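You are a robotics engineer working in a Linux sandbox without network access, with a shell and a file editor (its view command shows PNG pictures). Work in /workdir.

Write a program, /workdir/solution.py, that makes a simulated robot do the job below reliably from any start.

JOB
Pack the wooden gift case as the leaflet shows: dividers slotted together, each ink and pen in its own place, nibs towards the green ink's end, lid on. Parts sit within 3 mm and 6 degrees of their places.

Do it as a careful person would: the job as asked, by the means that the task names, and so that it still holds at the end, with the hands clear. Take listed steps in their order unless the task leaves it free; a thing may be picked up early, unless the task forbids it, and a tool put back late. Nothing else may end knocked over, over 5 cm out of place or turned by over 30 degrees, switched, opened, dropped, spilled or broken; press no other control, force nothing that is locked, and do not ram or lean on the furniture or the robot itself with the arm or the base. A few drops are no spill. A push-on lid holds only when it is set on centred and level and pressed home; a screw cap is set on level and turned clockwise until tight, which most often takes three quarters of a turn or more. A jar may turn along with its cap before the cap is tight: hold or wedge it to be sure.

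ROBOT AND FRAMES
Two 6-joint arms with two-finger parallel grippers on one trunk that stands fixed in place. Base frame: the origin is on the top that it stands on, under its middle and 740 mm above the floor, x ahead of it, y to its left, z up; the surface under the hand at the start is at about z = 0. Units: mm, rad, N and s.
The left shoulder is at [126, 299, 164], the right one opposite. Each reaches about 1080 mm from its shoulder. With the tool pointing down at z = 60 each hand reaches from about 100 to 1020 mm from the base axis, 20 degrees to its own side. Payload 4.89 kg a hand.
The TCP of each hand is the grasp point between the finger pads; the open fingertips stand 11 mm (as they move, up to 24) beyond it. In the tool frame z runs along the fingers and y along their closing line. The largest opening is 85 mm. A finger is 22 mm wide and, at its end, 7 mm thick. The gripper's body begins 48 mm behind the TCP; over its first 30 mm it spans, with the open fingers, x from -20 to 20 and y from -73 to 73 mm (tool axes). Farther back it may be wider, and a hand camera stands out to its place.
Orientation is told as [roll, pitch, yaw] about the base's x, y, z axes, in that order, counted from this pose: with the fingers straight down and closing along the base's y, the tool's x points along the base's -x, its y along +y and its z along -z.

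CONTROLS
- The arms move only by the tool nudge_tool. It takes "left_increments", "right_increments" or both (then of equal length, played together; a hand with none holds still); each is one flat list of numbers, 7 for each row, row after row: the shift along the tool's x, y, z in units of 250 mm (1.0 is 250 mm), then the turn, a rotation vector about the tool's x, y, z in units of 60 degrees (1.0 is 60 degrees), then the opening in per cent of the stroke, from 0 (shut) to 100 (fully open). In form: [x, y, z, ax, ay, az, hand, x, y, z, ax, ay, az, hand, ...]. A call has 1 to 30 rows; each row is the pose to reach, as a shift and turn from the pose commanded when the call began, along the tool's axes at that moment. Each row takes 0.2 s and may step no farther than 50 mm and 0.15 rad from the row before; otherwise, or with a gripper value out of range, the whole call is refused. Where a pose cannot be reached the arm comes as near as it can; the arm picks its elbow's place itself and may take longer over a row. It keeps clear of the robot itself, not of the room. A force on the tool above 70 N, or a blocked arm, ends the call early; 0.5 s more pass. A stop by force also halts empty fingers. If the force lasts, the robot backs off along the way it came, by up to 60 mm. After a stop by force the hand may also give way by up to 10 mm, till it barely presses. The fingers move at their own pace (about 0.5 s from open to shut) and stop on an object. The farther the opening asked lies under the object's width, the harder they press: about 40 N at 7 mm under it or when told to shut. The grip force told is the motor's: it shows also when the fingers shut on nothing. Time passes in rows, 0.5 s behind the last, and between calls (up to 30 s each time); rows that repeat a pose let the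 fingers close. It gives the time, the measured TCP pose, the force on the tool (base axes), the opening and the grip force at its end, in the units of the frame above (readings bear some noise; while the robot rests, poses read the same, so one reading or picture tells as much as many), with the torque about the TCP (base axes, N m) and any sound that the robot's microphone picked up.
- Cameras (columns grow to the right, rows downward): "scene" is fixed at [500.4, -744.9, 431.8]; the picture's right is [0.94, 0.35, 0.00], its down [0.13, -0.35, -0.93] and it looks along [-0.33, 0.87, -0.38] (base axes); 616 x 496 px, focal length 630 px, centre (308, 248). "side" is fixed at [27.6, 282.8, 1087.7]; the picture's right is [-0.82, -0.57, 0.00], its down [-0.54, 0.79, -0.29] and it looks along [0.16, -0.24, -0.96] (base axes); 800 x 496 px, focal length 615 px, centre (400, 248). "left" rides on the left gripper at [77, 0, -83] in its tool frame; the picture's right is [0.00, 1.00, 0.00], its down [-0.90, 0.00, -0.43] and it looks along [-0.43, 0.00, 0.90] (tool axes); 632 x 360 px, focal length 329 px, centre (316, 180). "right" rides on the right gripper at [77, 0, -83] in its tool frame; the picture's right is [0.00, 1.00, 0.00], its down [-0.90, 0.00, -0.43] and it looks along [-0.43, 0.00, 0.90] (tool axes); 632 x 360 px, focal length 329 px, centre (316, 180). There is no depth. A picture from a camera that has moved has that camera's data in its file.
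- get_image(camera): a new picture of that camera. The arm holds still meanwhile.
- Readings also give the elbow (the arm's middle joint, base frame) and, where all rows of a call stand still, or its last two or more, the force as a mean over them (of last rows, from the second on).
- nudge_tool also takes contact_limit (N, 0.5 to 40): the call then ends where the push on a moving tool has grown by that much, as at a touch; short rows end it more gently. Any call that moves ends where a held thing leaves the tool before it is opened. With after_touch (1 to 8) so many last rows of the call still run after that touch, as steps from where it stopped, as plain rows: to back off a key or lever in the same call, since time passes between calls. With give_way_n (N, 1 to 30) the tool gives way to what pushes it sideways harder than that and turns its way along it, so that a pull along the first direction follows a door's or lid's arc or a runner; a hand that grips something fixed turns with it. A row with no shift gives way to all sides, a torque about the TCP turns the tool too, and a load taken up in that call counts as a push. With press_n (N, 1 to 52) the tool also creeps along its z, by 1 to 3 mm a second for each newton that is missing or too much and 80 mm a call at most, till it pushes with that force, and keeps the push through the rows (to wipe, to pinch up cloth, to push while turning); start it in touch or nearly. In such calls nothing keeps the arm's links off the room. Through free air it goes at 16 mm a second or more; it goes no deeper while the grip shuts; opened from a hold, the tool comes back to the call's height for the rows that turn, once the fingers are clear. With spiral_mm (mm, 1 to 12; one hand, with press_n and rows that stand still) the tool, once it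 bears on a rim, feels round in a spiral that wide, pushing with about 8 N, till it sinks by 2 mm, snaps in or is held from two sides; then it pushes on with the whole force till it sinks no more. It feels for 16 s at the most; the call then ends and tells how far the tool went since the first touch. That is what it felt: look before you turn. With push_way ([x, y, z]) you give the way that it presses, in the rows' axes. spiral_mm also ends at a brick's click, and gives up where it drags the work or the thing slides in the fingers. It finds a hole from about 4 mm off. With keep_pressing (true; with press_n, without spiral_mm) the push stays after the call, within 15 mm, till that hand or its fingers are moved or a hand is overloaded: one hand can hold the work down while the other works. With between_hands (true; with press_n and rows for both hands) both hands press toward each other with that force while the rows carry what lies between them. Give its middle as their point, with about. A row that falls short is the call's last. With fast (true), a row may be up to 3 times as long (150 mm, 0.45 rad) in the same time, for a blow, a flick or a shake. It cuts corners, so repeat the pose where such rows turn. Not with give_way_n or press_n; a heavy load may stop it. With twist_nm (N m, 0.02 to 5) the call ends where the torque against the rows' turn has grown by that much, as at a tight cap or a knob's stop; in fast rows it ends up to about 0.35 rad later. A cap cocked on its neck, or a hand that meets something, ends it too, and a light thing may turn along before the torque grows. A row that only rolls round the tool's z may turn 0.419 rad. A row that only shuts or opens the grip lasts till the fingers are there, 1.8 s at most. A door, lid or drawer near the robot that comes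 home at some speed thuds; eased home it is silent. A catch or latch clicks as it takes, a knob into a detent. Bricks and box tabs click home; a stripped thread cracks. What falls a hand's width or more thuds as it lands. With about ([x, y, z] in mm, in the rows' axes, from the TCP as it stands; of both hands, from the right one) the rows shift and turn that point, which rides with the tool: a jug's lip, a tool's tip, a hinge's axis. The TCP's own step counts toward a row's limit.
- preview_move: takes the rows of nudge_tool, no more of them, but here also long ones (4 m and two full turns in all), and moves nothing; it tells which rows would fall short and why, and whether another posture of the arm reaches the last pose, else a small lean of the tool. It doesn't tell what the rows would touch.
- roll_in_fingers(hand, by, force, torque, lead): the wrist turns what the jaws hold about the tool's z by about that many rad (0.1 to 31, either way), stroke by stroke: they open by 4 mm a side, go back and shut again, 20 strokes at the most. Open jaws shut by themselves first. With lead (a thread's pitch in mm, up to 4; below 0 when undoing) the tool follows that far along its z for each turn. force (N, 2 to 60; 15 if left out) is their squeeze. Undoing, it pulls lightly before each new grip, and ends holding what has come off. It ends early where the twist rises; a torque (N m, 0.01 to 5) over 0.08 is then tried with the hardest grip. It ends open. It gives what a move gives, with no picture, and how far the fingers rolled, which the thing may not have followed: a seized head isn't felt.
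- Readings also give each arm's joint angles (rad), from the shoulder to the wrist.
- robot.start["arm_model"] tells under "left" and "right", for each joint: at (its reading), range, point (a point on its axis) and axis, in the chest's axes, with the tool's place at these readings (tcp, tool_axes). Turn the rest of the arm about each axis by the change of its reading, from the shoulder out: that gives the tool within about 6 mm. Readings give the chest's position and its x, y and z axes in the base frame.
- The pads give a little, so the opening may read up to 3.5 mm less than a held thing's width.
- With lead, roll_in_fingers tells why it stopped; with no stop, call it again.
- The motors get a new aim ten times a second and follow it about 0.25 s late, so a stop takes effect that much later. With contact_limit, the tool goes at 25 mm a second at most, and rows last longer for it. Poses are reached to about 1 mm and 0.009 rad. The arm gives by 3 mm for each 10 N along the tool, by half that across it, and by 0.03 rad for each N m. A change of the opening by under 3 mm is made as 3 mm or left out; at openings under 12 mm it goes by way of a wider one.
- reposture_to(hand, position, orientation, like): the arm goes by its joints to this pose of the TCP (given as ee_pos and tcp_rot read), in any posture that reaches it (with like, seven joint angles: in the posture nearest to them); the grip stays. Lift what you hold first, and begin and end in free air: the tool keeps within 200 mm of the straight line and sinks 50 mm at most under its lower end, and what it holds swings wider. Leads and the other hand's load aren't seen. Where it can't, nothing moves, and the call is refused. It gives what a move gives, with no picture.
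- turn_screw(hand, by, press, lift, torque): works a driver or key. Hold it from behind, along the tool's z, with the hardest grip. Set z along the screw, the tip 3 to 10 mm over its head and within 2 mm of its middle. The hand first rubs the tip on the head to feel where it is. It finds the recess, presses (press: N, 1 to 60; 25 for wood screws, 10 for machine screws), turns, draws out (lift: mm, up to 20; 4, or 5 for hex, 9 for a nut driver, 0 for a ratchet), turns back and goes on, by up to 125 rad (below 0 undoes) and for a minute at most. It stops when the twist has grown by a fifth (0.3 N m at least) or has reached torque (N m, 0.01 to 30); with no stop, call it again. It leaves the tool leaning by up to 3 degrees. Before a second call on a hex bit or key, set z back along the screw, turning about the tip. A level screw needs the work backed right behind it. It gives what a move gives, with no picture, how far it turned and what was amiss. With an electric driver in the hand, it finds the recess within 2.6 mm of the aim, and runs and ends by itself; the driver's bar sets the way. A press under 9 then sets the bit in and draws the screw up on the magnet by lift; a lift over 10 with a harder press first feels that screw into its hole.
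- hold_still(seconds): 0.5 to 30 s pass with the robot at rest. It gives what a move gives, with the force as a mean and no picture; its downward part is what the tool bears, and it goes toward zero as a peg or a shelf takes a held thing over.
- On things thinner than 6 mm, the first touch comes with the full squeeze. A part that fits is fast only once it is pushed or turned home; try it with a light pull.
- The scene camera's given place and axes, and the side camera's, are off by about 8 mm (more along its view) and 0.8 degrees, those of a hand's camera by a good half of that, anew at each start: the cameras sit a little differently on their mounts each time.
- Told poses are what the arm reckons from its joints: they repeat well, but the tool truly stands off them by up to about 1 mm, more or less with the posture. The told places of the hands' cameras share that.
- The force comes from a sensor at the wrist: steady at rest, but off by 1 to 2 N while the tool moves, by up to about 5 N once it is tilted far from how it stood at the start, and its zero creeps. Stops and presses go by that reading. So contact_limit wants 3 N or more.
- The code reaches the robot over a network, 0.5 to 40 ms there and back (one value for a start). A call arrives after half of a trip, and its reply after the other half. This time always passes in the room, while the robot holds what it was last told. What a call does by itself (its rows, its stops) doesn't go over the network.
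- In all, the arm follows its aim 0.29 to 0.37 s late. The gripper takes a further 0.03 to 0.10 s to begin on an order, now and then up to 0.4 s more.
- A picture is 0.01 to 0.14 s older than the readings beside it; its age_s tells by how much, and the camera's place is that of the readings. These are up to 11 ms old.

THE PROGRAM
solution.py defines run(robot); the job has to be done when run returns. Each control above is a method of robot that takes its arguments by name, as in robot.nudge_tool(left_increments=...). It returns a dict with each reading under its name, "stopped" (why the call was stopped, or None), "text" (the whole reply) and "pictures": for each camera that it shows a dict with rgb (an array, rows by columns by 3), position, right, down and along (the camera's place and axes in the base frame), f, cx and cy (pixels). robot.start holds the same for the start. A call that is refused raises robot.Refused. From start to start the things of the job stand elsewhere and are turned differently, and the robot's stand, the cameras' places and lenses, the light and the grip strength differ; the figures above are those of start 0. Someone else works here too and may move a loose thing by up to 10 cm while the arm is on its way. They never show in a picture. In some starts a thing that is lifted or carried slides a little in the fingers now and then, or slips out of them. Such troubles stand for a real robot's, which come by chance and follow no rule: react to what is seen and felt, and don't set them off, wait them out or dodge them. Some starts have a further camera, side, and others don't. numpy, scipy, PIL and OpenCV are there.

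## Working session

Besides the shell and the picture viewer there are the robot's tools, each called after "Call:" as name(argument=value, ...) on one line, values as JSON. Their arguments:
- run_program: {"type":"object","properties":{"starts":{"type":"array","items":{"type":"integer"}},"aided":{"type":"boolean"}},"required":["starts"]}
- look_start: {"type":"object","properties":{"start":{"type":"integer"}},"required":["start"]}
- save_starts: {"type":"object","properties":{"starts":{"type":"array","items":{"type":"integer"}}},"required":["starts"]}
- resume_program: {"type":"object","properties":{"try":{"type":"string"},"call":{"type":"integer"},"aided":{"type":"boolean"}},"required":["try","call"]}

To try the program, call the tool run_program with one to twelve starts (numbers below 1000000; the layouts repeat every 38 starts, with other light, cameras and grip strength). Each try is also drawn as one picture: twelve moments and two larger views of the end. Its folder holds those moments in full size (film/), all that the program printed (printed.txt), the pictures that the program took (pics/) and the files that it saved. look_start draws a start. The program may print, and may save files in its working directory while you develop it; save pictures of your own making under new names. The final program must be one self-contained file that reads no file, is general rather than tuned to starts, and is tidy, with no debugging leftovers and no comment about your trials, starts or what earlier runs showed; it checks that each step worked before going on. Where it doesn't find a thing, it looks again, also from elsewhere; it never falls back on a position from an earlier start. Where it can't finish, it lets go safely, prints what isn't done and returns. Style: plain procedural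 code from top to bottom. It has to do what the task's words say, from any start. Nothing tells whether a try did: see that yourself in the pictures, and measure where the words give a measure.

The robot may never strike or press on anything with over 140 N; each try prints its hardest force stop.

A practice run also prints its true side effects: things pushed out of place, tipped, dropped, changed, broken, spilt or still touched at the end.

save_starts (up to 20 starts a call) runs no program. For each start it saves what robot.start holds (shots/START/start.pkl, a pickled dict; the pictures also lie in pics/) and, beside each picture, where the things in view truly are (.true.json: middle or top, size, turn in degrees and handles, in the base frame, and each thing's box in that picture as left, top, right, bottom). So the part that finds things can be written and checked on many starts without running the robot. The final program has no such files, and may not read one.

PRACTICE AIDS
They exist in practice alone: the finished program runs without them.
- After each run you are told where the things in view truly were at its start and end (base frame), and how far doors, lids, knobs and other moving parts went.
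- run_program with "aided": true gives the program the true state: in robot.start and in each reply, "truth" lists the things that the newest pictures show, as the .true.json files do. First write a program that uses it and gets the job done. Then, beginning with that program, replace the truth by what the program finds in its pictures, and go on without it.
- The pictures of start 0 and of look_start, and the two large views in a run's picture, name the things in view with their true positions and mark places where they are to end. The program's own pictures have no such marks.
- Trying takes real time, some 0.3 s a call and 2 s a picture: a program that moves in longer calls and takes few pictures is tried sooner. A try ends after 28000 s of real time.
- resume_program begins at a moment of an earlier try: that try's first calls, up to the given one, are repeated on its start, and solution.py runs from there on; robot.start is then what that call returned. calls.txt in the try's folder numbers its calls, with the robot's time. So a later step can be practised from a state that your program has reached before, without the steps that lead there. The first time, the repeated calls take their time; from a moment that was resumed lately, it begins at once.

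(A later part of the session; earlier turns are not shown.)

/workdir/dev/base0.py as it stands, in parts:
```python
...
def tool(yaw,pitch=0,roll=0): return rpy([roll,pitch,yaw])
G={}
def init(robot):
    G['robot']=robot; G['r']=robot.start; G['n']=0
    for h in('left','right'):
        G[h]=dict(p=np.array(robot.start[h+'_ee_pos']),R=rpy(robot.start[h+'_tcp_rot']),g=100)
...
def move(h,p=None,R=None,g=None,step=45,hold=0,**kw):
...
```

View /workdir/view/m.png

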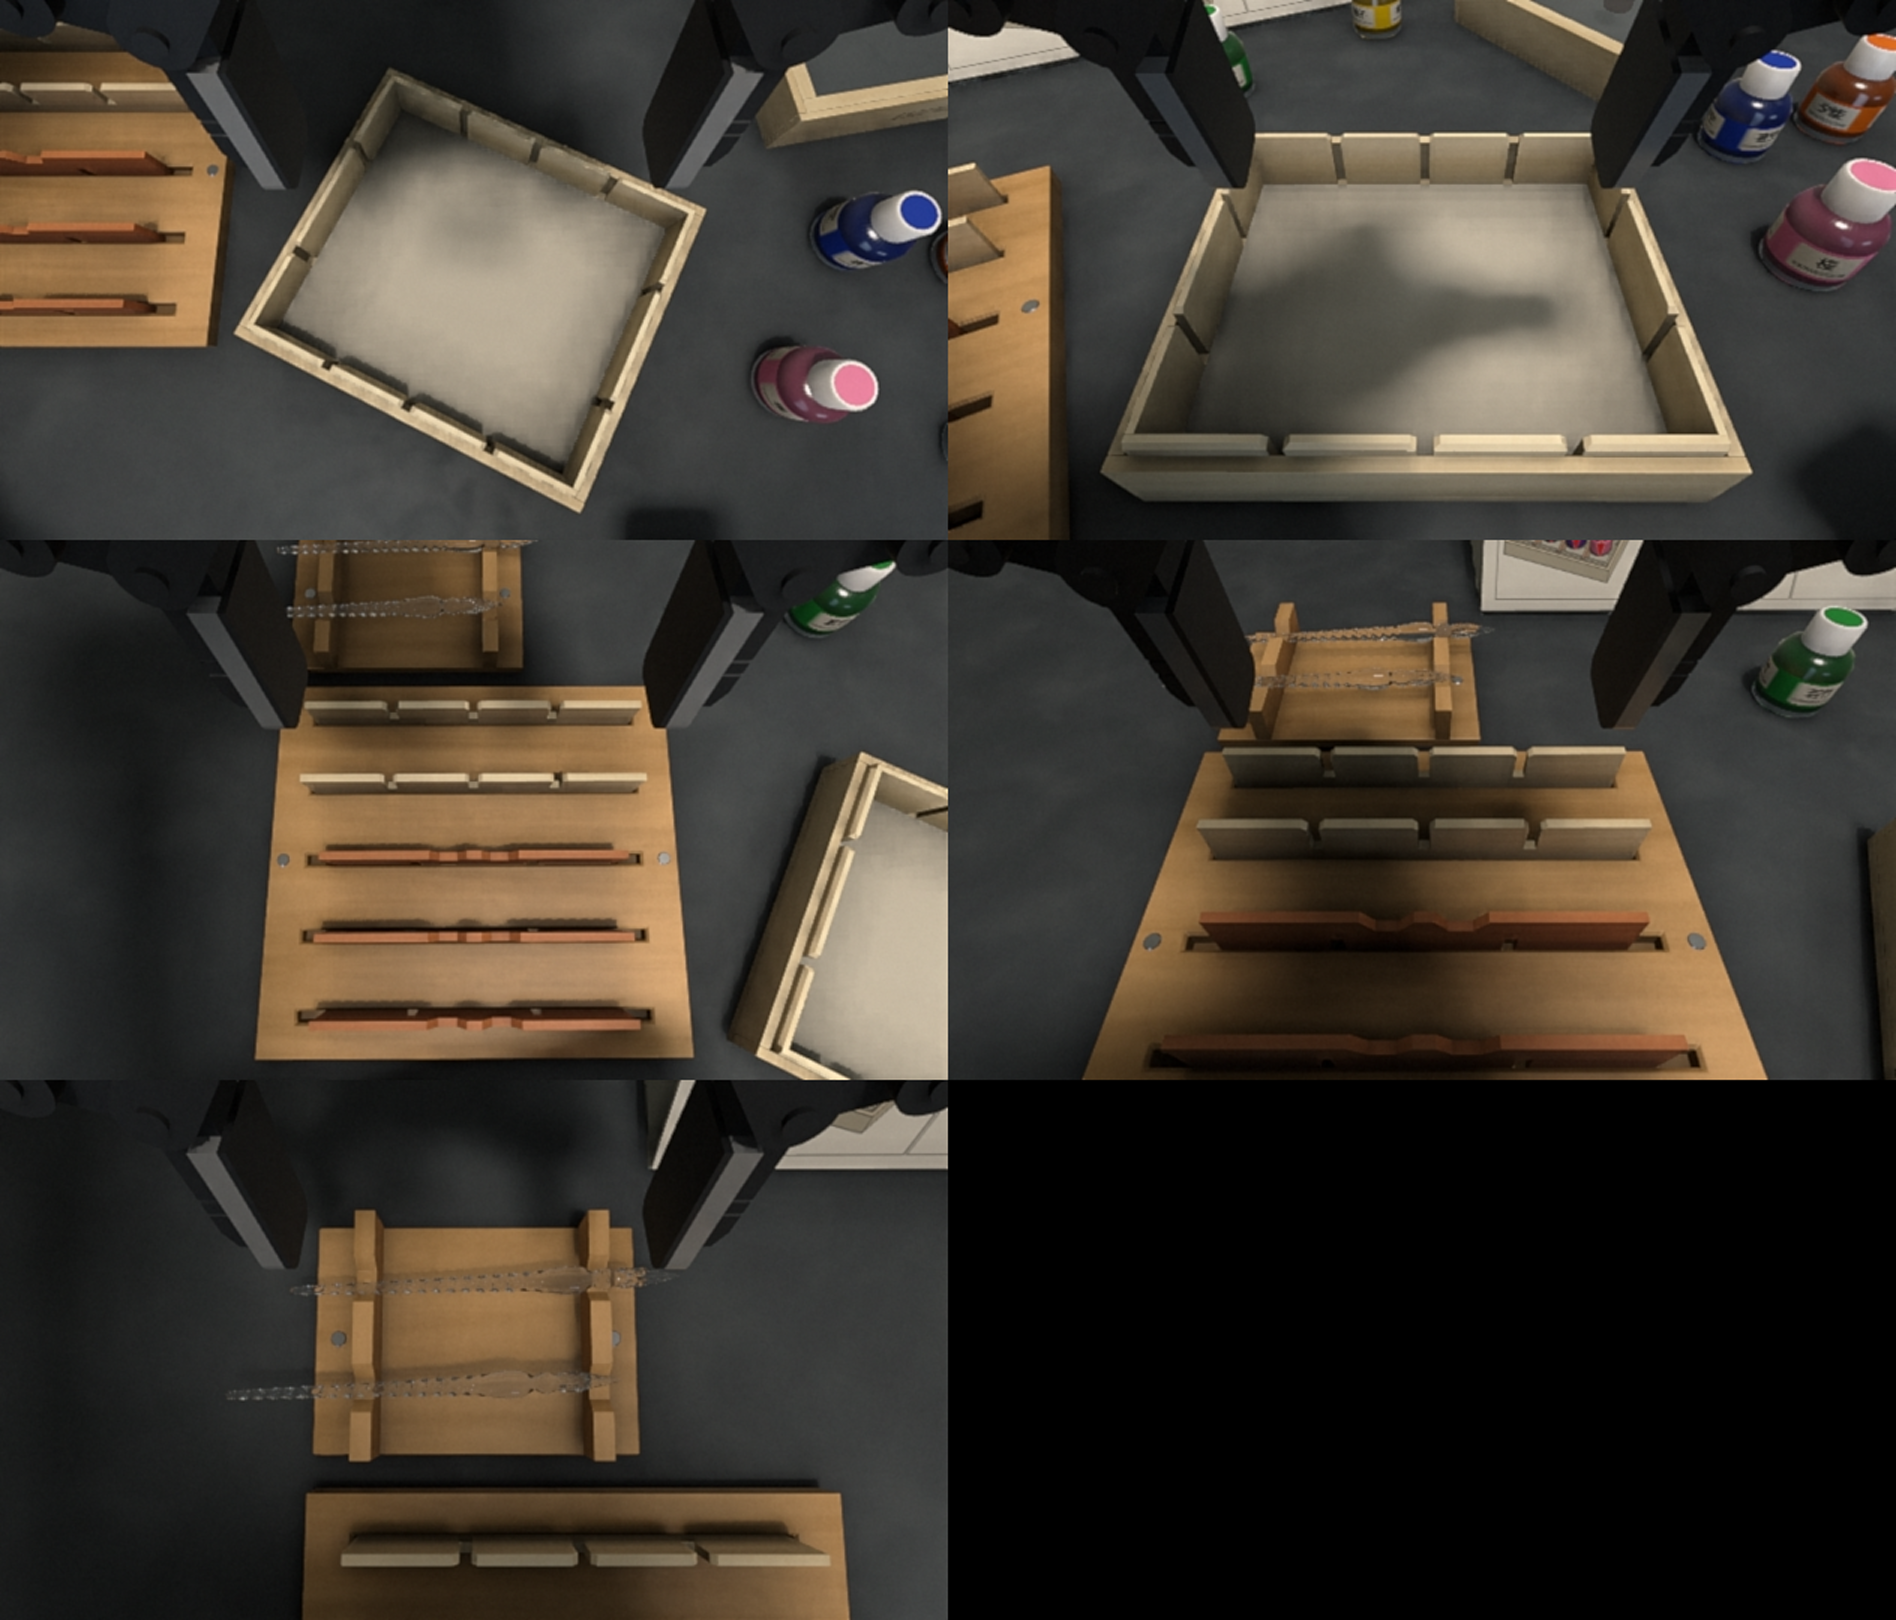

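```bash
cd /workdir/runs/003_start0; python3 - <<'E'
import cv2,sys,numpy as np
a=cv2.imread('penA.png')[::-1,::-1][105:235,140:470]
b=cv2.imread('divB.png')[::-1,::-1][35:135,120:450]
M=np.vstack([a,b]); M=np.clip(M.astype(float)*1.5,0,255).astype(np.uint8)
cv2.imwrite('/workdir/view/m.png',cv2.resize(M,None,fx=4.5,fy=4.5,interpolation=cv2.INTER_CUBIC))
E
python3 -c "
import cv2;print(cv2.imread('film.png').shape, cv2.imread('film/05_13s.png').shape)"
```

```text
(1000, 1280, 3) (400, 640, 3)
```

View /workdir/view/m.png

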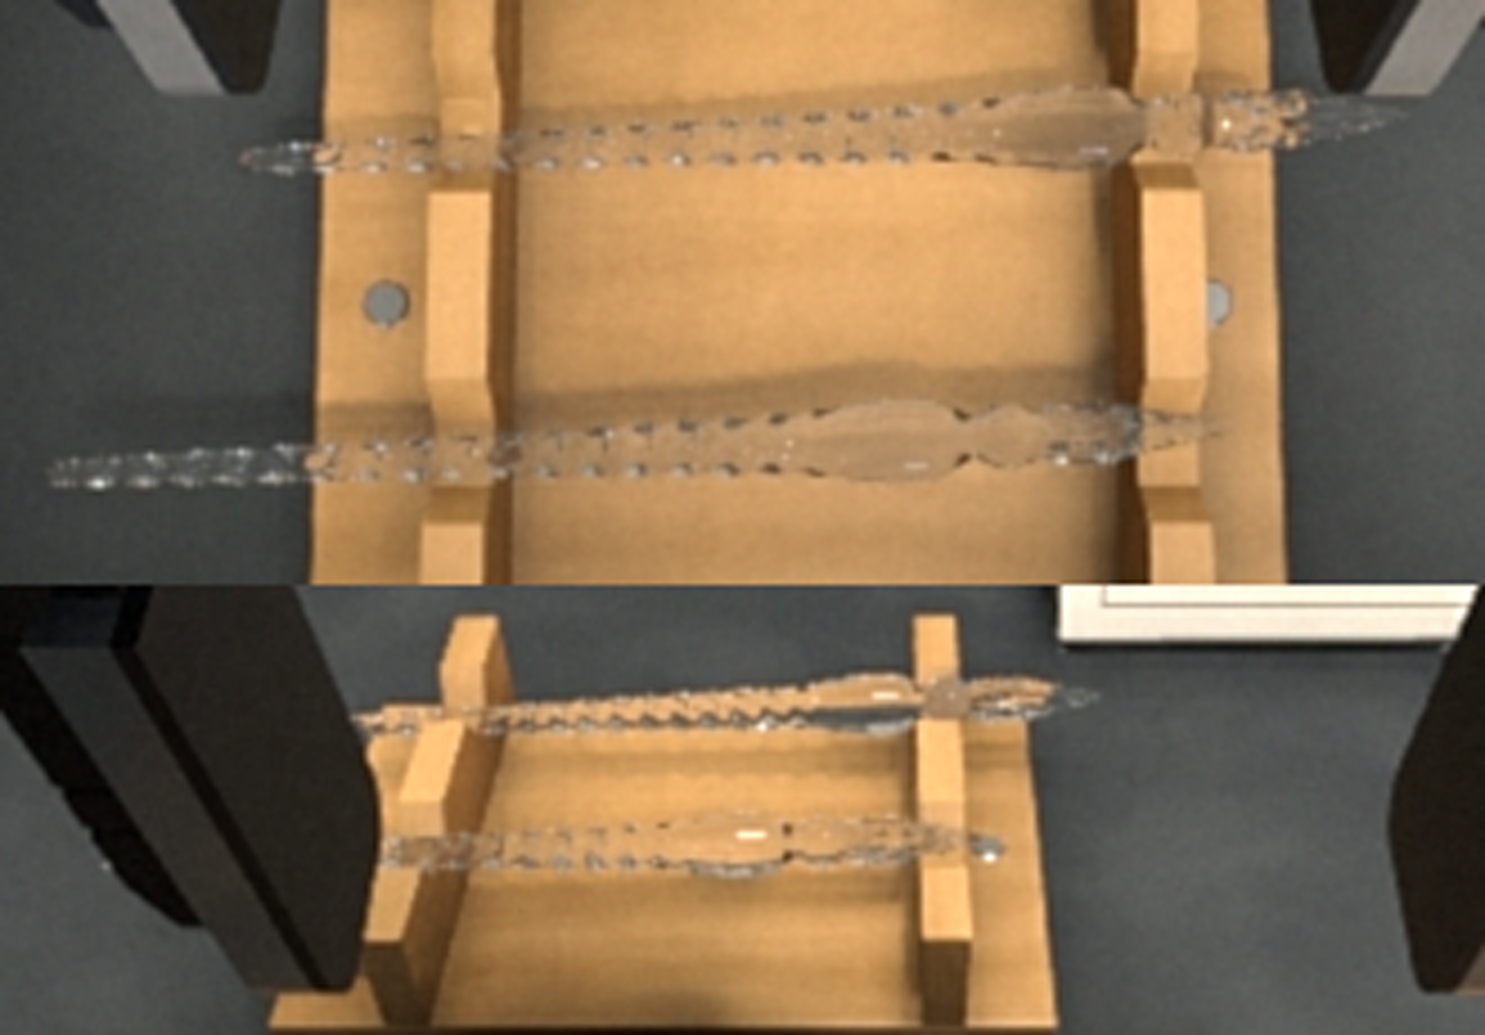

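View /workdir/runs/003_start0/film.png

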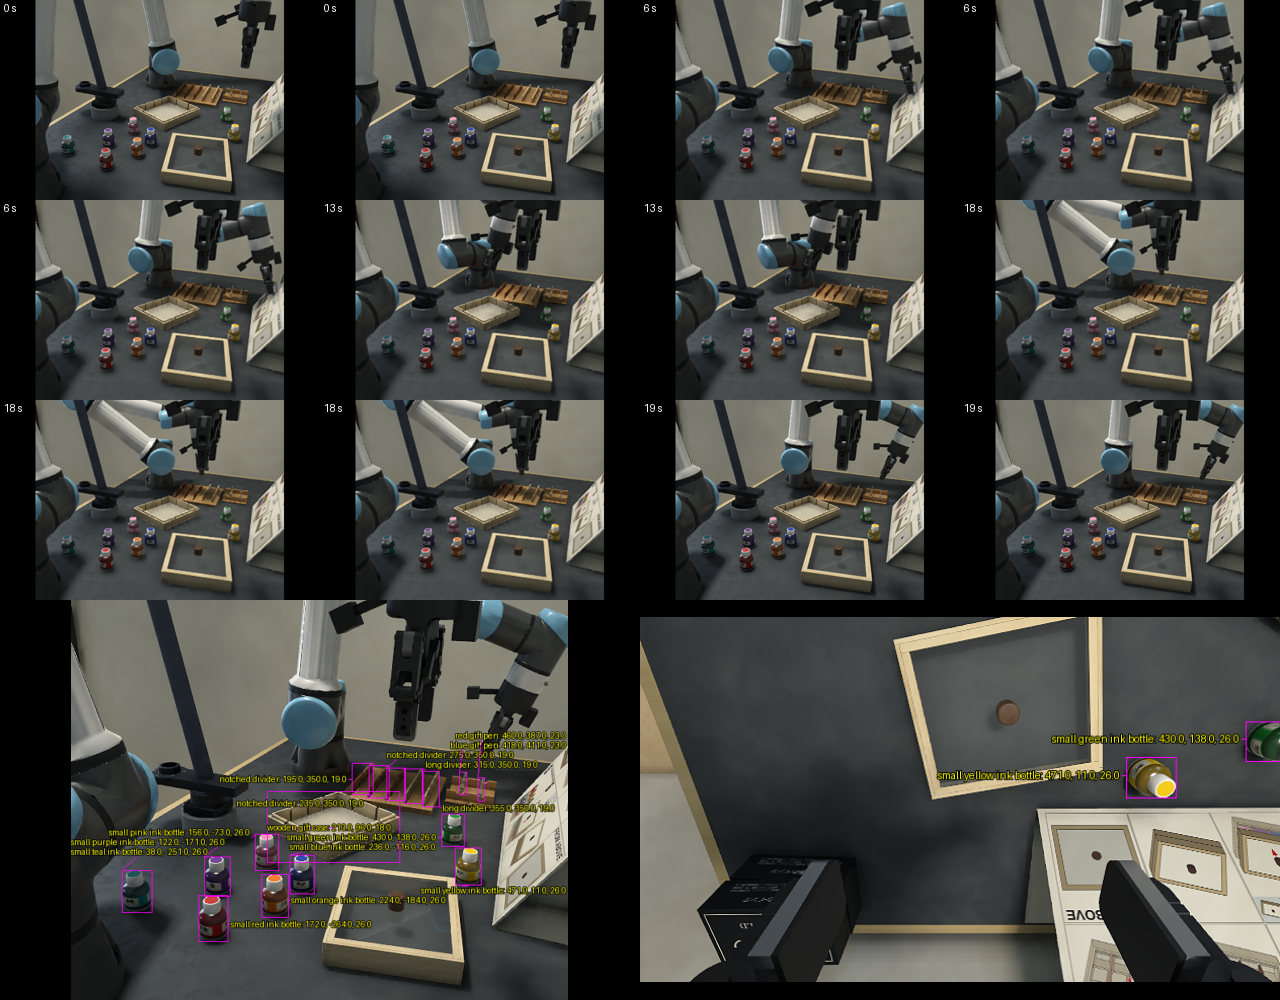

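```bash
cd /workdir && cat dev/base0.py > solution.py; cat >> solution.py <<'E'
import time
def prev(h,poses):
    a=G[h]; rows=[]
    for p,R in poses:
        d=a['R'].T@(np.array(p)-a['p']); w=Rot.from_matrix(a['R'].T@R).as_rotvec()
        rows+=list(d/250)+list(w/(np.pi/3))+[100]
    try: return G['robot'].preview_move(**{h+'_increments':[float(x) for x in rows]})['text']
    except Exception as e: return 'REF '+str(e)
def run(robot):
    init(robot)
    out=[]
    for h,s in(('right',-1),('left',1)):
        o='left' if h=='right' else 'right'
        move(o,[400,-s*650,320]); move(h,[400,s*100,250])
        t=time.time()
        for x in range(0,601,50):
            for y in range(-650,501,50):
                b=np.array([60,420*s]); d=np.array([x,y])-b; r=np.hypot(*d); th=np.arctan2(d[1],d[0])
                if r>960 or r<100: continue
                th0=np.arctan2(-320*s,340); 
                yaw=th*0.5
                P=[]
                for f in (.33,.66,1):
                    tt=th0+(th-th0)*f; rr=max(r,400)
                    P.append(([b[0]+rr*np.cos(tt),b[1]+rr*np.sin(tt),200],tool(yaw*f)))
                P+=[([x,y,120],tool(yaw)),([x,y,30],tool(yaw))]
                out.append((h,x,y,prev(h,P)))
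        print(h,time.time()-t)
    pickle.dump(out,open('reach.pkl','wb'))
E
```

```text
(no output)
```

Call:
run_program(starts=[0])

```text
start 0: the program ran to its end; ended at 23 s after 543 calls; force stops 0; side effects: none; picture: runs/004_start0/film.png
truly, at the start (base frame, mm): wooden gift case middle [213.0, 96.0, 18.0], turned 64.0 degrees; long divider middle [315.0, 350.0, 19.0], turned -90.0 degrees; long divider middle [355.0, 350.0, 19.0], turned -90.0 degrees; notched divider middle [195.0, 350.0, 19.0], turned -90.0 degrees; notched divider middle [235.0, 350.0, 19.0], turned -90.0 degrees; notched divider middle [275.0, 350.0, 19.0], turned -90.0 degrees; small red ink bottle middle [172.0, -264.0, 26.0], turned -130.0 degrees; small orange ink bottle middle [224.0, -184.0, 26.0], turned -168.0 degrees; small yellow ink bottle middle [471.0, 11.0, 26.0], turned -37.0 degrees; small green ink bottle middle [430.0, 138.0, 26.0], turned 153.0 degrees; small teal ink bottle middle [38.0, -251.0, 26.0], turned -113.0 degrees; small blue ink bottle middle [236.0, -116.0, 26.0], turned 141.0 degrees; small purple ink bottle middle [122.0, -171.0, 26.0], turned 9.0 degrees; small pink ink bottle middle [156.0, -73.0, 26.0], turned 100.0 degrees; blue gift pen middle [418.0, 411.0, 23.0], turned -172.0 degrees; red gift pen middle [460.0, 387.0, 23.0], turned -88.0 degrees
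truly, at the end (base frame, mm): wooden gift case middle [213.0, 96.0, 18.0], turned 64.0 degrees; long divider middle [315.0, 350.0, 19.0], turned -90.0 degrees; long divider middle [355.0, 350.0, 19.0], turned -90.0 degrees; notched divider middle [195.0, 350.0, 19.0], turned -90.0 degrees; notched divider middle [235.0, 350.0, 19.0], turned -90.0 degrees; notched divider middle [275.0, 350.0, 19.0], turned -90.0 degrees; small red ink bottle middle [172.0, -264.0, 26.0], turned -130.0 degrees; small orange ink bottle middle [224.0, -184.0, 26.0], turned -168.0 degrees; small yellow ink bottle middle [471.0, 11.0, 26.0], turned -37.0 degrees; small green ink bottle middle [430.0, 138.0, 26.0], turned 153.0 degrees; small teal ink bottle middle [38.0, -251.0, 26.0], turned -113.0 degrees; small blue ink bottle middle [236.0, -116.0, 26.0], turned 141.0 degrees; small purple ink bottle middle [122.0, -171.0, 26.0], turned 9.0 degrees; small pink ink bottle middle [156.0, -73.0, 26.0], turned 100.0 degrees; blue gift pen middle [418.0, 411.0, 23.0], turned -172.0 degrees; red gift pen middle [460.0, 387.0, 23.0], turned -88.0 degrees
right 28.819907426834106
left 24.763221979141235
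```

```bash
cd /workdir && python3 - <<'E'
import pickle,re,collections
out=pickle.load(open('runs/004_start0/reach.pkl','rb'))
C=collections.Counter(re.sub(r'[\d.]+','#',o[3]) for o in out)
for k,v in C.most_common(25): print(v,k[:260])
for h in('left','right'):
    print(h,'    ',' '.join(f'{y//10:3d}' for y in range(500,-651,-50)))
    D={(o[1],o[2]):o[3] for o in out if o[0]==h}
    for x in range(600,-1,-50):
        s=''
        for y in range(500,-651,-50):
            t=D.get((x,y))
            if t is None: c=' '
            elif 'short' not in t: c='.'
            else:
                c='B' if 'body' in t else 'J' if 'joint' in t else 'I' if 'itself' in t else 'X'
                c+=re.search(r'row (\d)',t).group(1)
                if 'no clear posture' not in t and 'posture' in t: c=c.lower()
            s+=f'{c:>4}'
        print(f'{x:8d}',s)
E
```

```text
326 every row is in reach
16 right hand would fall short: row #, #, # (row #: the arm would meet the other arm; short by # mm and # rad; no clear posture reaches the last pose from here)
16 left hand would fall short: row #, #, # (row #: the arm would meet the other arm; short by # mm and # rad; no clear posture reaches the last pose from here)
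10 right hand would fall short: row # (row #: the arm would meet the robot's body; short by # mm and # rad; no clear posture reaches the last pose from here; it does with the tool turned by [-#, #, #] rad about the base axes)
10 right hand would fall short: row #, # (row #: the arm would meet the robot's body; short by # mm and # rad; no clear posture reaches the last pose from here; it does with the tool turned by [-#, #, #] rad about the base axes)
9 left hand would fall short: row #, # (row #: the arm would meet the robot's body; short by # mm and # rad; no clear posture reaches the last pose from here; it does with the tool turned by [#, #, #] rad about the base axes)
8 right hand would fall short: row #, #, #, #, # (row #: joint # at its end (# is at the shoulder); short by # mm and # rad; no clear posture reaches the last pose from here)
8 left hand would fall short: row #, #, #, #, # (row #: joint # at its end (# is at the shoulder); short by # mm and # rad; no clear posture reaches the last pose from here)
7 right hand would fall short: row #, #, #, # (row #: the arm would meet the other arm; short by # mm and # rad; no clear posture reaches the last pose from here)
7 left hand would fall short: row #, #, #, # (row #: the arm would meet the other arm; short by # mm and # rad; no clear posture reaches the last pose from here)
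6 right hand would fall short: row #, # (row #: the arm would meet the robot's body; short by # mm and # rad; no clear posture reaches the last pose from here; it does with the tool turned by [#, #, #] rad about the base axes)
6 right hand would fall short: row #, # (row #: the arm would meet the robot's body; short by # mm and # rad; no clear posture reaches the last pose from here)
6 left hand would fall short: row # (row #: the arm would meet the robot's body; short by # mm and # rad; no clear posture reaches the last pose from here; it does with the tool turned by [-#, #, #] rad about the base axes)
5 right hand would fall short: row #, #, # (row #: the arm would meet the robot's body; short by # mm and # rad; no clear posture reaches the last pose from here)
5 right hand would fall short: row #, #, # (row #: the arm would meet the other arm; short by # mm and # rad; another posture of the arm reaches the last pose)
5 right hand would fall short: row #, #, #, #, # (row #: joint # at its end (# is at the shoulder); short by # mm and # rad; no clear posture reaches the last pose from here; it does with the tool turned by [#, -#, #] rad about the base axes)
5 left hand would fall short: row #, #, # (row #: the arm would meet the robot's body; short by # mm and # rad; no clear posture reaches the last pose from here)
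5 left hand would fall short: row #, # (row #: the arm would meet the robot's body; short by # mm and # rad; no clear posture reaches the last pose from here)
5 left hand would fall short: row #, #, # (row #: the arm would meet the other arm; short by # mm and # rad; another posture of the arm reaches the last pose)
5 left hand would fall short: row #, #, #, #, # (row #: joint # at its end (# is at the shoulder); short by # mm and # rad; no clear posture reaches the last pose from here; it does with the tool turned by [-#, -#, #] rad about the base axes)
4 right hand would fall short: row # (row #: the arm would meet the robot's body; short by # mm and # rad; no clear posture reaches the last pose from here; it does with the tool turned by [-#, -#, #] rad about the base axes)
3 right hand would fall short: row #, #, # (row #: the arm would meet the robot's body; short by # mm and # rad; no clear posture reaches the last pose from here; it does with the tool turned by [-#, -#, #] rad about the base axes)
3 right hand would fall short: row #, # (row #: the arm would meet the robot's body; short by # mm and # rad; no clear posture reaches the last pose from here; it does with the tool turned by [-#, -#, #] rad about the base axes)
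3 right hand would fall short: row #, #, #, # (row #: the arm would meet the other arm; short by # mm and # rad; another posture of the arm reaches the last pose)
3 right hand would fall short: row #, # (row #: the arm would meet the robot's body; short by # mm and # rad; another posture of the arm reaches the last pose)
left       50  45  40  35  30  25  20  15  10   5   0  -5 -10 -15 -20 -25 -30 -35 -40 -45 -50 -55 -60 -65
     600    .   .   .   .   .   .   .   .   .   .   .   .   .   .   .   .  j1  J1                        
     550    .   .   .   .   .   .   .   .   .   .   .   .   .   .   .   .   .  j1  J1                    
     500    .   .   .   .   .   .   .   .   .   .   .   .   .   .   .   .   .  j1  J1                    
     450    .   .   .   .   .   .   .   .   .   .   .   .   .   .   .   .   .   .  j1  J1                
     400    .   .   .   .   .   .   .   .   .   .   .   .   .   .   .   .   .   .  j1  J1                
     350    .   .   .   .   .   .   .   .   .   .   .   .   .   .   .   .   .   .   .  j1                
     300    .  B5  B5   .   .   .   .   .   .   .   .   .   .   .   .   .  x4  X4  X4  J1  J1            
     250   B5  b4  B5  B5  B5   .   .   .   .   .   .   .   .   .  x3  X3  X3  X3  X3  J1  J1            
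     200   B4  B4  B4  B4  B4  B5   .   .   .   .   .   .   .   .  x3  X3  X3  X3  X3  X3  J1            
     150   B4          B4  B4  B4  B5   .   .   .   .   .   .  x3  x3  X3  X3  X3  X3  X3  J1            
     100                   B4  B4  B5   .   .   .   .   .   .   .  x3  X2  X2  X3  X3  X3  J1            
      50                   B3  B3  B4  b4  b4  B4  B5  B4   .   .  x3  x2  X2  X2  X2  X3  J1            
       0   B4              B3  B3  B3  b3  b3  B3  B3  B3  B4  B4  x2  x2  X2  X2  X2  X2  J1            
right       50  45  40  35  30  25  20  15  10   5   0  -5 -10 -15 -20 -25 -30 -35 -40 -45 -50 -55 -60 -65
     600               J1  j1   .   .   .   .   .   .   .   .   .   .   .   .   .   .   .   .   .   .   .
     550           J1  j1   .   .   .   .   .   .   .   .   .   .   .   .   .   .   .   .   .   .   .   .
     500           J1  j1   .   .   .   .   .   .   .   .   .   .   .   .   .   .   .   .   .   .   .   .
     450       J1  j1   .   .   .   .   .   .   .   .   .   .   .   .   .   .   .   .   .   .   .   .   .
     400       J1  j1   .   .   .   .   .   .   .   .   .   .   .   .   .   .   .   .   .   .   .   .   .
     350       j1   .   .   .   .   .   .   .   .   .   .   .   .   .   .   .   .   .   .   .   .   .   .
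     300   J1  J1  X4  X4  x4   .   .   .   .   .   .   .   .   .   .   .   .   .  B5  B5   .   .   .   .
     250   J1  J1  X3  X3  X3  X3  x3   .   .   .   .   .   .   .   .   .  B5  B5  B5  b4  B5  B5   .   .
     200   J1  X3  X3  X3  X3  X3  x3   .   .   .   .   .   .   .   .  B5  B4  B4  B4  B4  B4  B4  B5   .
     150   J1  X3  X3  X3  X3  X3  x3  x3   .   .   .   .   .   .  B5  B4  B4  B4          B4  B4  B4   .
     100   J1  X3  X3  X3  X2  X2  x3  x3   .   .   .   .   .   .  B5  B4  B4                  B4  B4  B5
      50   J1  X3  X2  X2  X2  x2  x3   .   .  B4  B5  B4  b4  b4  B4  B3  B3                  B4  B4  B5
       0   J1  X2  X2  X2  X2  x2  x2  B4  B4  B3  B3  B3  b3  b3  B3  B3  B3              B4  B4  B4  B5
```

```bash
cd /workdir && cat > tools/cam.py <<'E'
import pickle,numpy as np,cv2
def proj(p,X):
    d=np.asarray(X,float)-p['position']; z=d@p['along']
    return np.stack([p['cx']+p['f']*(d@p['right'])/z,p['cy']+p['f']*(d@p['down'])/z],-1)
def plane_view(p,o,u,v,ur,vr,s,grid=50,gain=1.0):
    U,V=np.meshgrid(np.arange(ur[0],ur[1],1/s),np.arange(vr[1],vr[0],-1/s))
    X=np.array(o,float)+U[...,None]*np.array(u,float)+V[...,None]*np.array(v,float)
    q=proj(p,X).astype(np.float32)-0.5
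    im=cv2.remap(p['rgb'][:,:,::-1].copy(),q[...,0],q[...,1],cv2.INTER_CUBIC)
    if gain!=1: im=(255*(im/255.)**(1/gain)).astype(np.uint8)
    if grid:
        ov=im.copy()
        for a in np.arange(np.ceil(ur[0]/grid)*grid,ur[1],grid):
            x=int(round((a-ur[0])*s)); cv2.line(ov,(x,0),(x,im.shape[0]),(0,255,0),1); cv2.putText(im,f'{a:g}',(x+2,10),0,.35,(0,255,255),1); cv2.putText(ov,f'{a:g}',(x+2,10),0,.35,(0,255,255),1)
        for a in np.arange(np.ceil(vr[0]/grid)*grid,vr[1],grid):
            y=int(round((vr[1]-a)*s)); cv2.line(ov,(0,y),(im.shape[1],y),(0,255,0),1); cv2.putText(im,f'{a:g}',(2,y-2),0,.35,(0,255,255),1); cv2.putText(ov,f'{a:g}',(2,y-2),0,.35,(0,255,255),1)
        im=cv2.addWeighted(im,.7,ov,.3,0)
    return im
def start(s): return pickle.load(open(f'/workdir/shots/{s}/start.pkl','rb'))
E
python3 - <<'E'
import sys; sys.path.insert(0,'tools')
from cam import *
a=start(0); b=start(1); c=start(2)
i1=plane_view(b['pictures']['scene'],b['right_ee_pos'],[1,0,0],[0,0,1],(-120,120),(-30,270),2,20,1.8)
i2=plane_view(a['pictures']['scene'],[0,0,0],[1,0,0],[0,0,1],(-200,150),(-10,390),1.5,25,1.8)
i3=plane_view(b['pictures']['scene'],[600,-340,0],[1,0,0],[0,0,1],(-100,200),(-10,390),1.5,25,1.3)
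cv2.imwrite('view/m.png',np.hstack([i1,i2,i3]))
E
```

```text
(no output)
```

View /workdir/view/m.png

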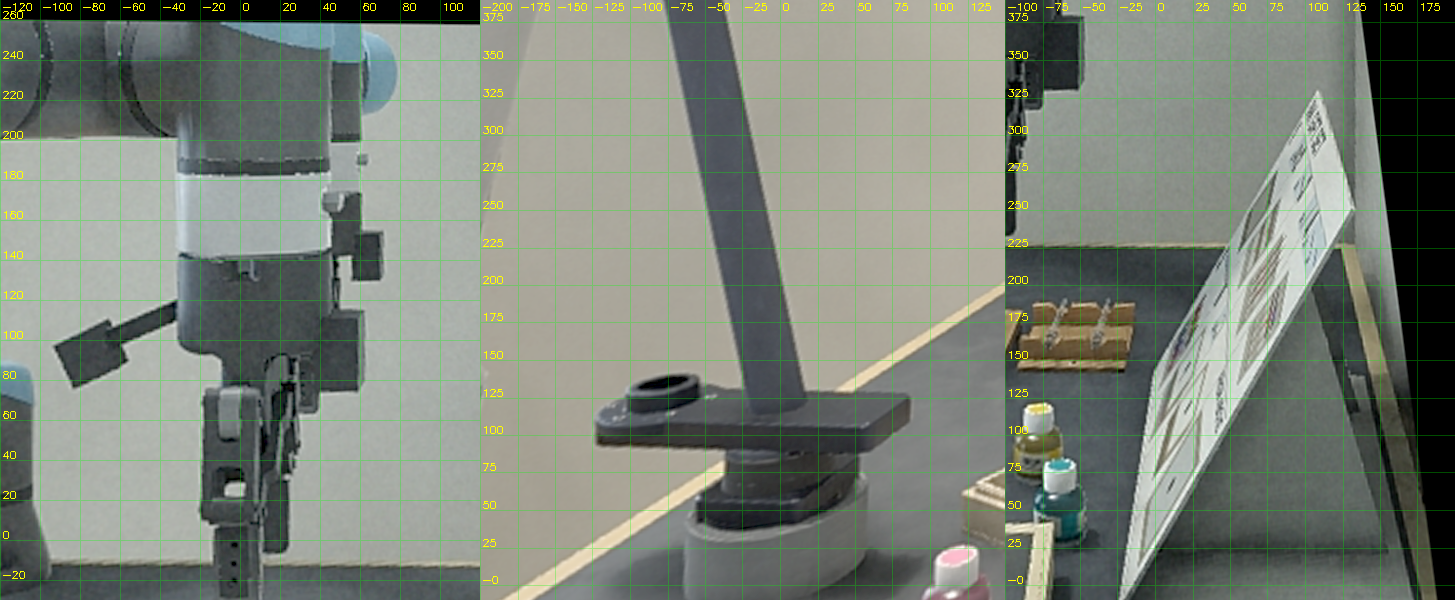

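```bash
cd /workdir && cat > dev/p0_head.py <<'E'
"""Packs the ink gift case: dividers, pens, inks and lid, in the leaflet's order."""
from types import SimpleNamespace as Record

import cv2
import numpy as np
from scipy.optimize import least_squares, linear_sum_assignment
from scipy.spatial.distance import cdist
from scipy.spatial.transform import Rotation

UP = np.array([0.0, 0.0, 1.0])
HANDS = ("left", "right")
now = Record()      # the robot, its last readings and what has been found so far


class Trouble(Exception):
    """A step did not work out."""


def vec(*values):
    return np.array(values, float)


def wrap(angle, period=2 * np.pi):
    return (angle + period / 2) % period - period / 2


def turned(rotvec):
    return Rotation.from_rotvec(rotvec).as_matrix()


def turn_between(first, second):
    return Rotation.from_matrix(first.T @ second).as_rotvec()


def about_z(angle):
    c, s = np.cos(angle), np.sin(angle)
    return np.array([[c, -s, 0], [s, c, 0], [0, 0, 1]])


def unit(v):
    return v / np.linalg.norm(v, axis=-1, keepdims=True)

E
cat > dev/p1_arm.py <<'E'

# ---------------------------------------------------------------- the arms' geometry

FINGERS_DOWN = np.diag([-1.0, 1.0, -1.0])
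SIDE = {"left": 1, "right": -1}
ARM_BASE = {"left": vec(60, 420, 164), "right": vec(60, -420, 164)}
UPPER_ARM, FOREARM, WRIST_OFFSET, WRIST_LINK, HAND_LENGTH = 425.0, 392.0, 134.0, 100.0, 242.0
JOINT_RANGE = np.array([[-2.96, 2.96], [-1.65, 1.95], [0.3, 2.86], [-1.15, 4.76], [0.35, 2.79], [-3.05, 3.05]])
CAMERA_AT = vec(77, 0, -83)
CAMERA_AXES = np.array([[0, -0.9018, -0.4322], [1, 0, 0], [0, -0.4322, 0.9018]])
LOW_THINGS = 58.0       # nothing that is handled here stands higher


def tool_axes(yaw, lean=0.0, sway=0.0):
    """Fingers down, turned by yaw. A positive lean lifts the camera's side; sway tips along the closing line."""
    return about_z(yaw) @ turned([sway, 0, 0]) @ turned([0, lean, 0]) @ FINGERS_DOWN


def balls(start, end, radius, count):
    share = np.linspace(0, 1, count)[:, None]
    return np.hstack([start + share * (np.asarray(end) - start), np.full((count, 1), float(radius))])


POLE = np.vstack([balls(vec(-5, 0, 0), vec(-5, 0, 30), 58, 2), balls(vec(-95, 0, 108), vec(50, 0, 108), 36, 7),
                  balls(vec(-8, 0, 120), vec(-165, 0, 900), 22, 27)])
HAND_BALLS = np.vstack([balls(vec(0, -36, -62), vec(0, 36, -62), 22, 4), balls(vec(0, 0, -120), vec(0, 0, -260), 40, 6),
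                        balls(vec(45, 0, -112), vec(82, 0, -95), 19, 3)])


def arm_shape(hand, position, axes):
    """Joint angles and covering balls of the arm with its tool at this pose; None if out of reach."""
    side, base = SIDE[hand], ARM_BASE[hand]
    wrist = position - HAND_LENGTH * axes[:, 2]
    radius = np.hypot(*(wrist - base)[:2])
    if radius < WRIST_OFFSET + 15:
        return None
    heading = np.arctan2(*(wrist - base)[1::-1]) + side * np.arcsin(WRIST_OFFSET / radius)
    ahead, inward = vec(np.cos(heading), np.sin(heading), 0), side * vec(np.sin(heading), -np.cos(heading), 0)
    link = side * unit(np.cross(inward, axes[:, 2]))
    knuckle = wrist - WRIST_LINK * link
    out, high = (knuckle - base) @ ahead, (knuckle - base)[2]
    bend = (out ** 2 + high ** 2 - UPPER_ARM ** 2 - FOREARM ** 2) / (2 * UPPER_ARM * FOREARM)
    if abs(bend) >= 1:
        return None
    bend = np.arccos(bend)
    lift = np.arctan2(out, high) - np.arctan2(FOREARM * np.sin(bend), UPPER_ARM + FOREARM * np.cos(bend))
    joints = vec(-side * heading, lift, bend, lift + bend + np.arctan2(link[2], link @ ahead),
                 np.arccos(-inward @ axes[:, 2]), side * np.arctan2(link @ -axes[:, 1], link @ -axes[:, 0]))
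    elbow = base + UPPER_ARM * (np.sin(lift) * ahead + np.cos(lift) * UP)
    gripper = np.hstack([position + HAND_BALLS[:, :3] @ axes.T, HAND_BALLS[:, 3:]])
    forearm = balls(elbow + 7 * inward, knuckle - 127 * inward, 40, 14)
    return Record(joints=joints, heading=heading, gripper=gripper, forearm=forearm,
                  foot=balls(base - 150 * UP, base + 20 * UP, 63, 6),
                  upper=np.vstack([balls(base + 40 * inward, base + 155 * inward, 61, 4),
                                   balls(base + 138 * inward, elbow + 138 * inward, 52, 13)]),
                  elbow=balls(elbow + 25 * inward, elbow + 145 * inward, 58, 4),
                  wrist=np.vstack([balls(knuckle - 145 * inward, knuckle, 42, 6),
                                   balls(knuckle - 20 * link, wrist, 42, 5)]))


def gap(first, second):
    return (cdist(first[:, :3], second[:, :3]) - first[:, 3:] - second[:, 3]).min()


def all_balls(shape):
    return np.vstack([shape.foot, shape.upper, shape.elbow, shape.forearm, shape.wrist, shape.gripper])


def clearance(hand, position, axes, other_arm=None):
    """The least room, in mm, that the arm has at this pose: to itself, its joints' ends and what stands around."""
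    shape = arm_shape(hand, position, axes)
    if shape is None:
        return -200.0
    far = np.vstack([shape.wrist, shape.gripper])
    whole = all_balls(shape)
    rooms = [300 * min((shape.joints - JOINT_RANGE[:, 0]).min(), (JOINT_RANGE[:, 1] - shape.joints).min()),
             gap(np.vstack([far, shape.forearm[7:]]), np.vstack([shape.foot, shape.upper])),
             gap(shape.gripper, shape.forearm), gap(whole, POLE)]
    if other_arm is not None:
        rooms.append(gap(whole, other_arm) - 15)
    if now.tall_things is not None:
        tips = balls(position - 30 * axes[:, 1], position + 30 * axes[:, 1], 16, 3)
        rooms.append(gap(np.vstack([far, shape.forearm, tips]), now.tall_things))
    return min(rooms)

E
cat > /tmp/t.py <<'E'
import sys,pickle; sys.path.insert(0,'tools')
exec(open('dev/p0_head.py').read()+open('dev/p1_arm.py').read())
now.tall_things=None
import glob
for f in sorted(glob.glob('runs/003_start0/*.pkl'))[:6]:
    p,r=pickle.load(open(f,'rb'))
    for h in HANDS:
        R=Rotation.from_euler('xyz',r[h+'_tcp_rot']).as_matrix()@FINGERS_DOWN
        s=arm_shape(h,np.array(r[h+'_ee_pos']),R)
        print(h,(s.joints-np.delete(r[h+'_joint angles'],2)).round(3),round(clearance(h,np.array(r[h+'_ee_pos']),R),1))
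    Rt=Rotation.from_euler('xyz',r['left_tcp_rot']).as_matrix()@FINGERS_DOWN
    print(Rt.T@(p['position']-r['left_ee_pos']), (Rt.T@np.stack([p['right'],p['down'],p['along']],1)).round(4).ravel())
out=pickle.load(open('runs/004_start0/reach.pkl','rb'))
import re
L=[]
for h,x,y,t in out:
    if 'other arm' in t or 'row 3' in t or 'row 2' in t or 'row 1' in t: continue
    b=ARM_BASE[h]; th=np.arctan2(y-b[1],x-b[0])
    c=min(clearance(h,vec(x,y,z),tool_axes(th/2)) for z in (30,120))
    L.append((round(c),'ok' if 'short' not in t else 'BAD',h,x,y))
L.sort(); print([l for l in L if l[1]=='BAD'][-12:]); print([l for l in L if l[1]=='ok'][:14])
E
python3 /tmp/t.py
```

```text
Traceback (most recent call last):
  File "/tmp/t.py", line 8, in <module>
    R=Rotation.from_euler('xyz',r[h+'_tcp_rot']).as_matrix()@FINGERS_DOWN
                                ~^^^^^^^^^^^^^^
KeyError: 'left_tcp_rot'
```

```bash
cd /workdir && python3 -c "
import pickle
p,r=pickle.load(open('runs/003_start0/leafA.pkl','rb')); print(r)
"; head -c 1500 runs/003_start0/printed.txt
```

```text
{'stopped': None, 'text': 'taken', 'taken': ''}
clock: 1.7
left_ee_pos: [470.5, 488.9, 283.7]
left_tcp_rot: [0.0, 0.0, 0.0]
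left_force: [-0.1, -0.3, 0.4]
left_moment: [0.04, -0.02, 0.02]
left_gripper_width: 85.2
left_gripper_force: 0.0
left_joint angles: [-0.494, -0.223, 0.0, 1.93, 1.707, 1.571, -0.496]
left_elbow: [-19.9, 368.9, 578.0]
right_ee_pos: [399.7, -199.5, 300.1]
right_tcp_rot: [0.004, -0.002, 0.0]
right_force: [0.0, 0.2, -0.7]
right_moment: [-0.02, 0.03, 0.0]
right_gripper_width: 85.2
right_gripper_force: 0.1
right_joint angles: [0.236, -0.26, 0.0, 1.915, 1.656, 1.567, 0.236]
right_elbow: [-48.2, -439.0, 575.0]
right joints allow a turn about the tool's z of: [2.793, -3.142]
chest position: [-0.1, -0.3, 163.9]
chest axes: [[1.0, -0.0001, 0.0], [0.0001, 1.0, 0.0], [0.0, 0.0, 1.0]]
dict_keys(['stopped', 'text', 'clock', 'left_ee_pos', 'left_tcp_rot', 'left_force', 'left_moment', 'left_gripper_width', 'left_gripper_force', 'left_joint angles', 'left_elbow', 'right_ee_pos', 'right_tcp_rot', 'right_force', 'right_moment', 'right_gripper_width', 'right_gripper_force', 'right_joint angles', 'right_elbow', "right joints allow a turn about the tool's z of", 'chest position', 'chest axes', 'pictures']) dict_keys([])
short left [ 2.3  0.2 10.8] clock: 17.8
left_ee_pos: [294.2, 350.2, 120.9]
left_tcp_rot: [0.002, -0.213, 0.0]
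left_force: [-0.1, 0.2, 0.2]
left_moment: [-0.03, -0.02, 0.04]
left_gripper_width: 85.2
left_gripper_force: 0.0
left_joint angles: [-0.387, -0.918, 0.0, 2.705, 1.986, 1.492, -0.379]
left_elbow: [-250.1
```

```bash
cd /workdir && python3 - <<'E'
s=open('/tmp/t.py').read()
s=s.replace("sorted(glob.glob('runs/003_start0/*.pkl'))[:6]","['shots/%d/start.pkl'%i for i in (0,1,7)]").replace("p,r=pickle.load(open(f,'rb'))","r=pickle.load(open(f,'rb')); p=r['pictures']['left']")
s+='''
R=Rotation.from_euler('xyz',[0.002, -0.213, 0.0]).as_matrix()@FINGERS_DOWN
print(arm_shape('left',vec(294.2, 350.2, 120.9),R).joints,[-0.387, -0.918, 0.0, 2.705, 1.986, 1.492, -0.379],clearance('left',vec(294.2, 350.2, 120.9),R))
'''
exec(s)
E
```

```text
left [-0.001 -0.001 -0.001 -0.002 -0.     0.001] 82.0
right [-0.  0.  0. -0. -0. -0.] 82.0
[ 77.4   0.6 -82.9] [ 8.000e-04 -9.017e-01 -4.325e-01  1.000e+00  7.000e-04  3.000e-04
  0.000e+00 -4.325e-01  9.017e-01]
left [-0.    -0.002  0.001  0.002 -0.    -0.   ] 82.0
right [ 0.001 -0.    -0.001  0.001 -0.     0.001] 82.0
[ 76.3  -0.3 -83.4] [ 4.000e-04 -9.033e-01 -4.290e-01  1.000e+00  4.000e-04  2.000e-04
  1.000e-04 -4.290e-01  9.033e-01]
left [-0.     0.001  0.001 -0.    -0.    -0.001] 82.0
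right [-0.    -0.001 -0.    -0.    -0.005  0.001] 81.9
[ 77.   -0.8 -83.5] [ 4.000e-04 -9.026e-01 -4.305e-01  1.000e+00 -5.000e-04  2.200e-03
 -2.300e-03 -4.305e-01  9.026e-01]
[(17, 'BAD', 'right', 100, -650), (19, 'BAD', 'left', 50, 100), (19, 'BAD', 'right', 50, -100), (20, 'BAD', 'left', 150, 200), (20, 'BAD', 'right', 0, -650), (20, 'BAD', 'right', 150, -200), (22, 'BAD', 'left', 300, 400), (22, 'BAD', 'left', 300, 450), (22, 'BAD', 'right', 300, -450), (22, 'BAD', 'right', 300, -400), (41, 'BAD', 'left', 50, 150), (41, 'BAD', 'right', 50, -150)]
[(-34, 'ok', 'left', 100, -50), (-34, 'ok', 'right', 100, 50), (-20, 'ok', 'left', 100, 50), (-20, 'ok', 'right', 100, -50), (-18, 'ok', 'left', 100, 0), (-18, 'ok', 'right', 100, 0), (-14, 'ok', 'left', 150, -50), (-14, 'ok', 'right', 150, 50), (-9, 'ok', 'left', 50, -100), (-9, 'ok', 'right', 50, 100), (-6, 'ok', 'left', 100, -100), (-6, 'ok', 'right', 100, 100), (6, 'ok', 'left', 50, -150), (6, 'ok', 'right', 50, 150)]
[-0.38582011 -0.91843889  2.70595502  1.98601915  1.64857282 -0.37785755] [-0.387, -0.918, 0.0, 2.705, 1.986, 1.492, -0.379] 23.027519444390038
```

```bash
cd /workdir && python3 - <<'E'
import sys; sys.path.insert(0,'tools')
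from cam import *
a=start(4); p=a['pictures']['side']
im=plane_view(p,[0,0,-740],[0,-1,0],[1,0,0],(-2200,1000),(-1400,1200),0.22,200,1.5)
print(p['position'])
ims=[im]
p=start(4)['pictures']['side']
im2=plane_view(p,[0,0,0],[0,-1,0],[1,0,0],(-1100,1000),(-400,1000),0.408,100,1.5)
h=min(im.shape[0],im2.shape[0])
cv2.imwrite('view/m.png',np.hstack([im[:h],im2[:h]]))
E
```

```text
[ -739.  -1662.1  1279.3]
```

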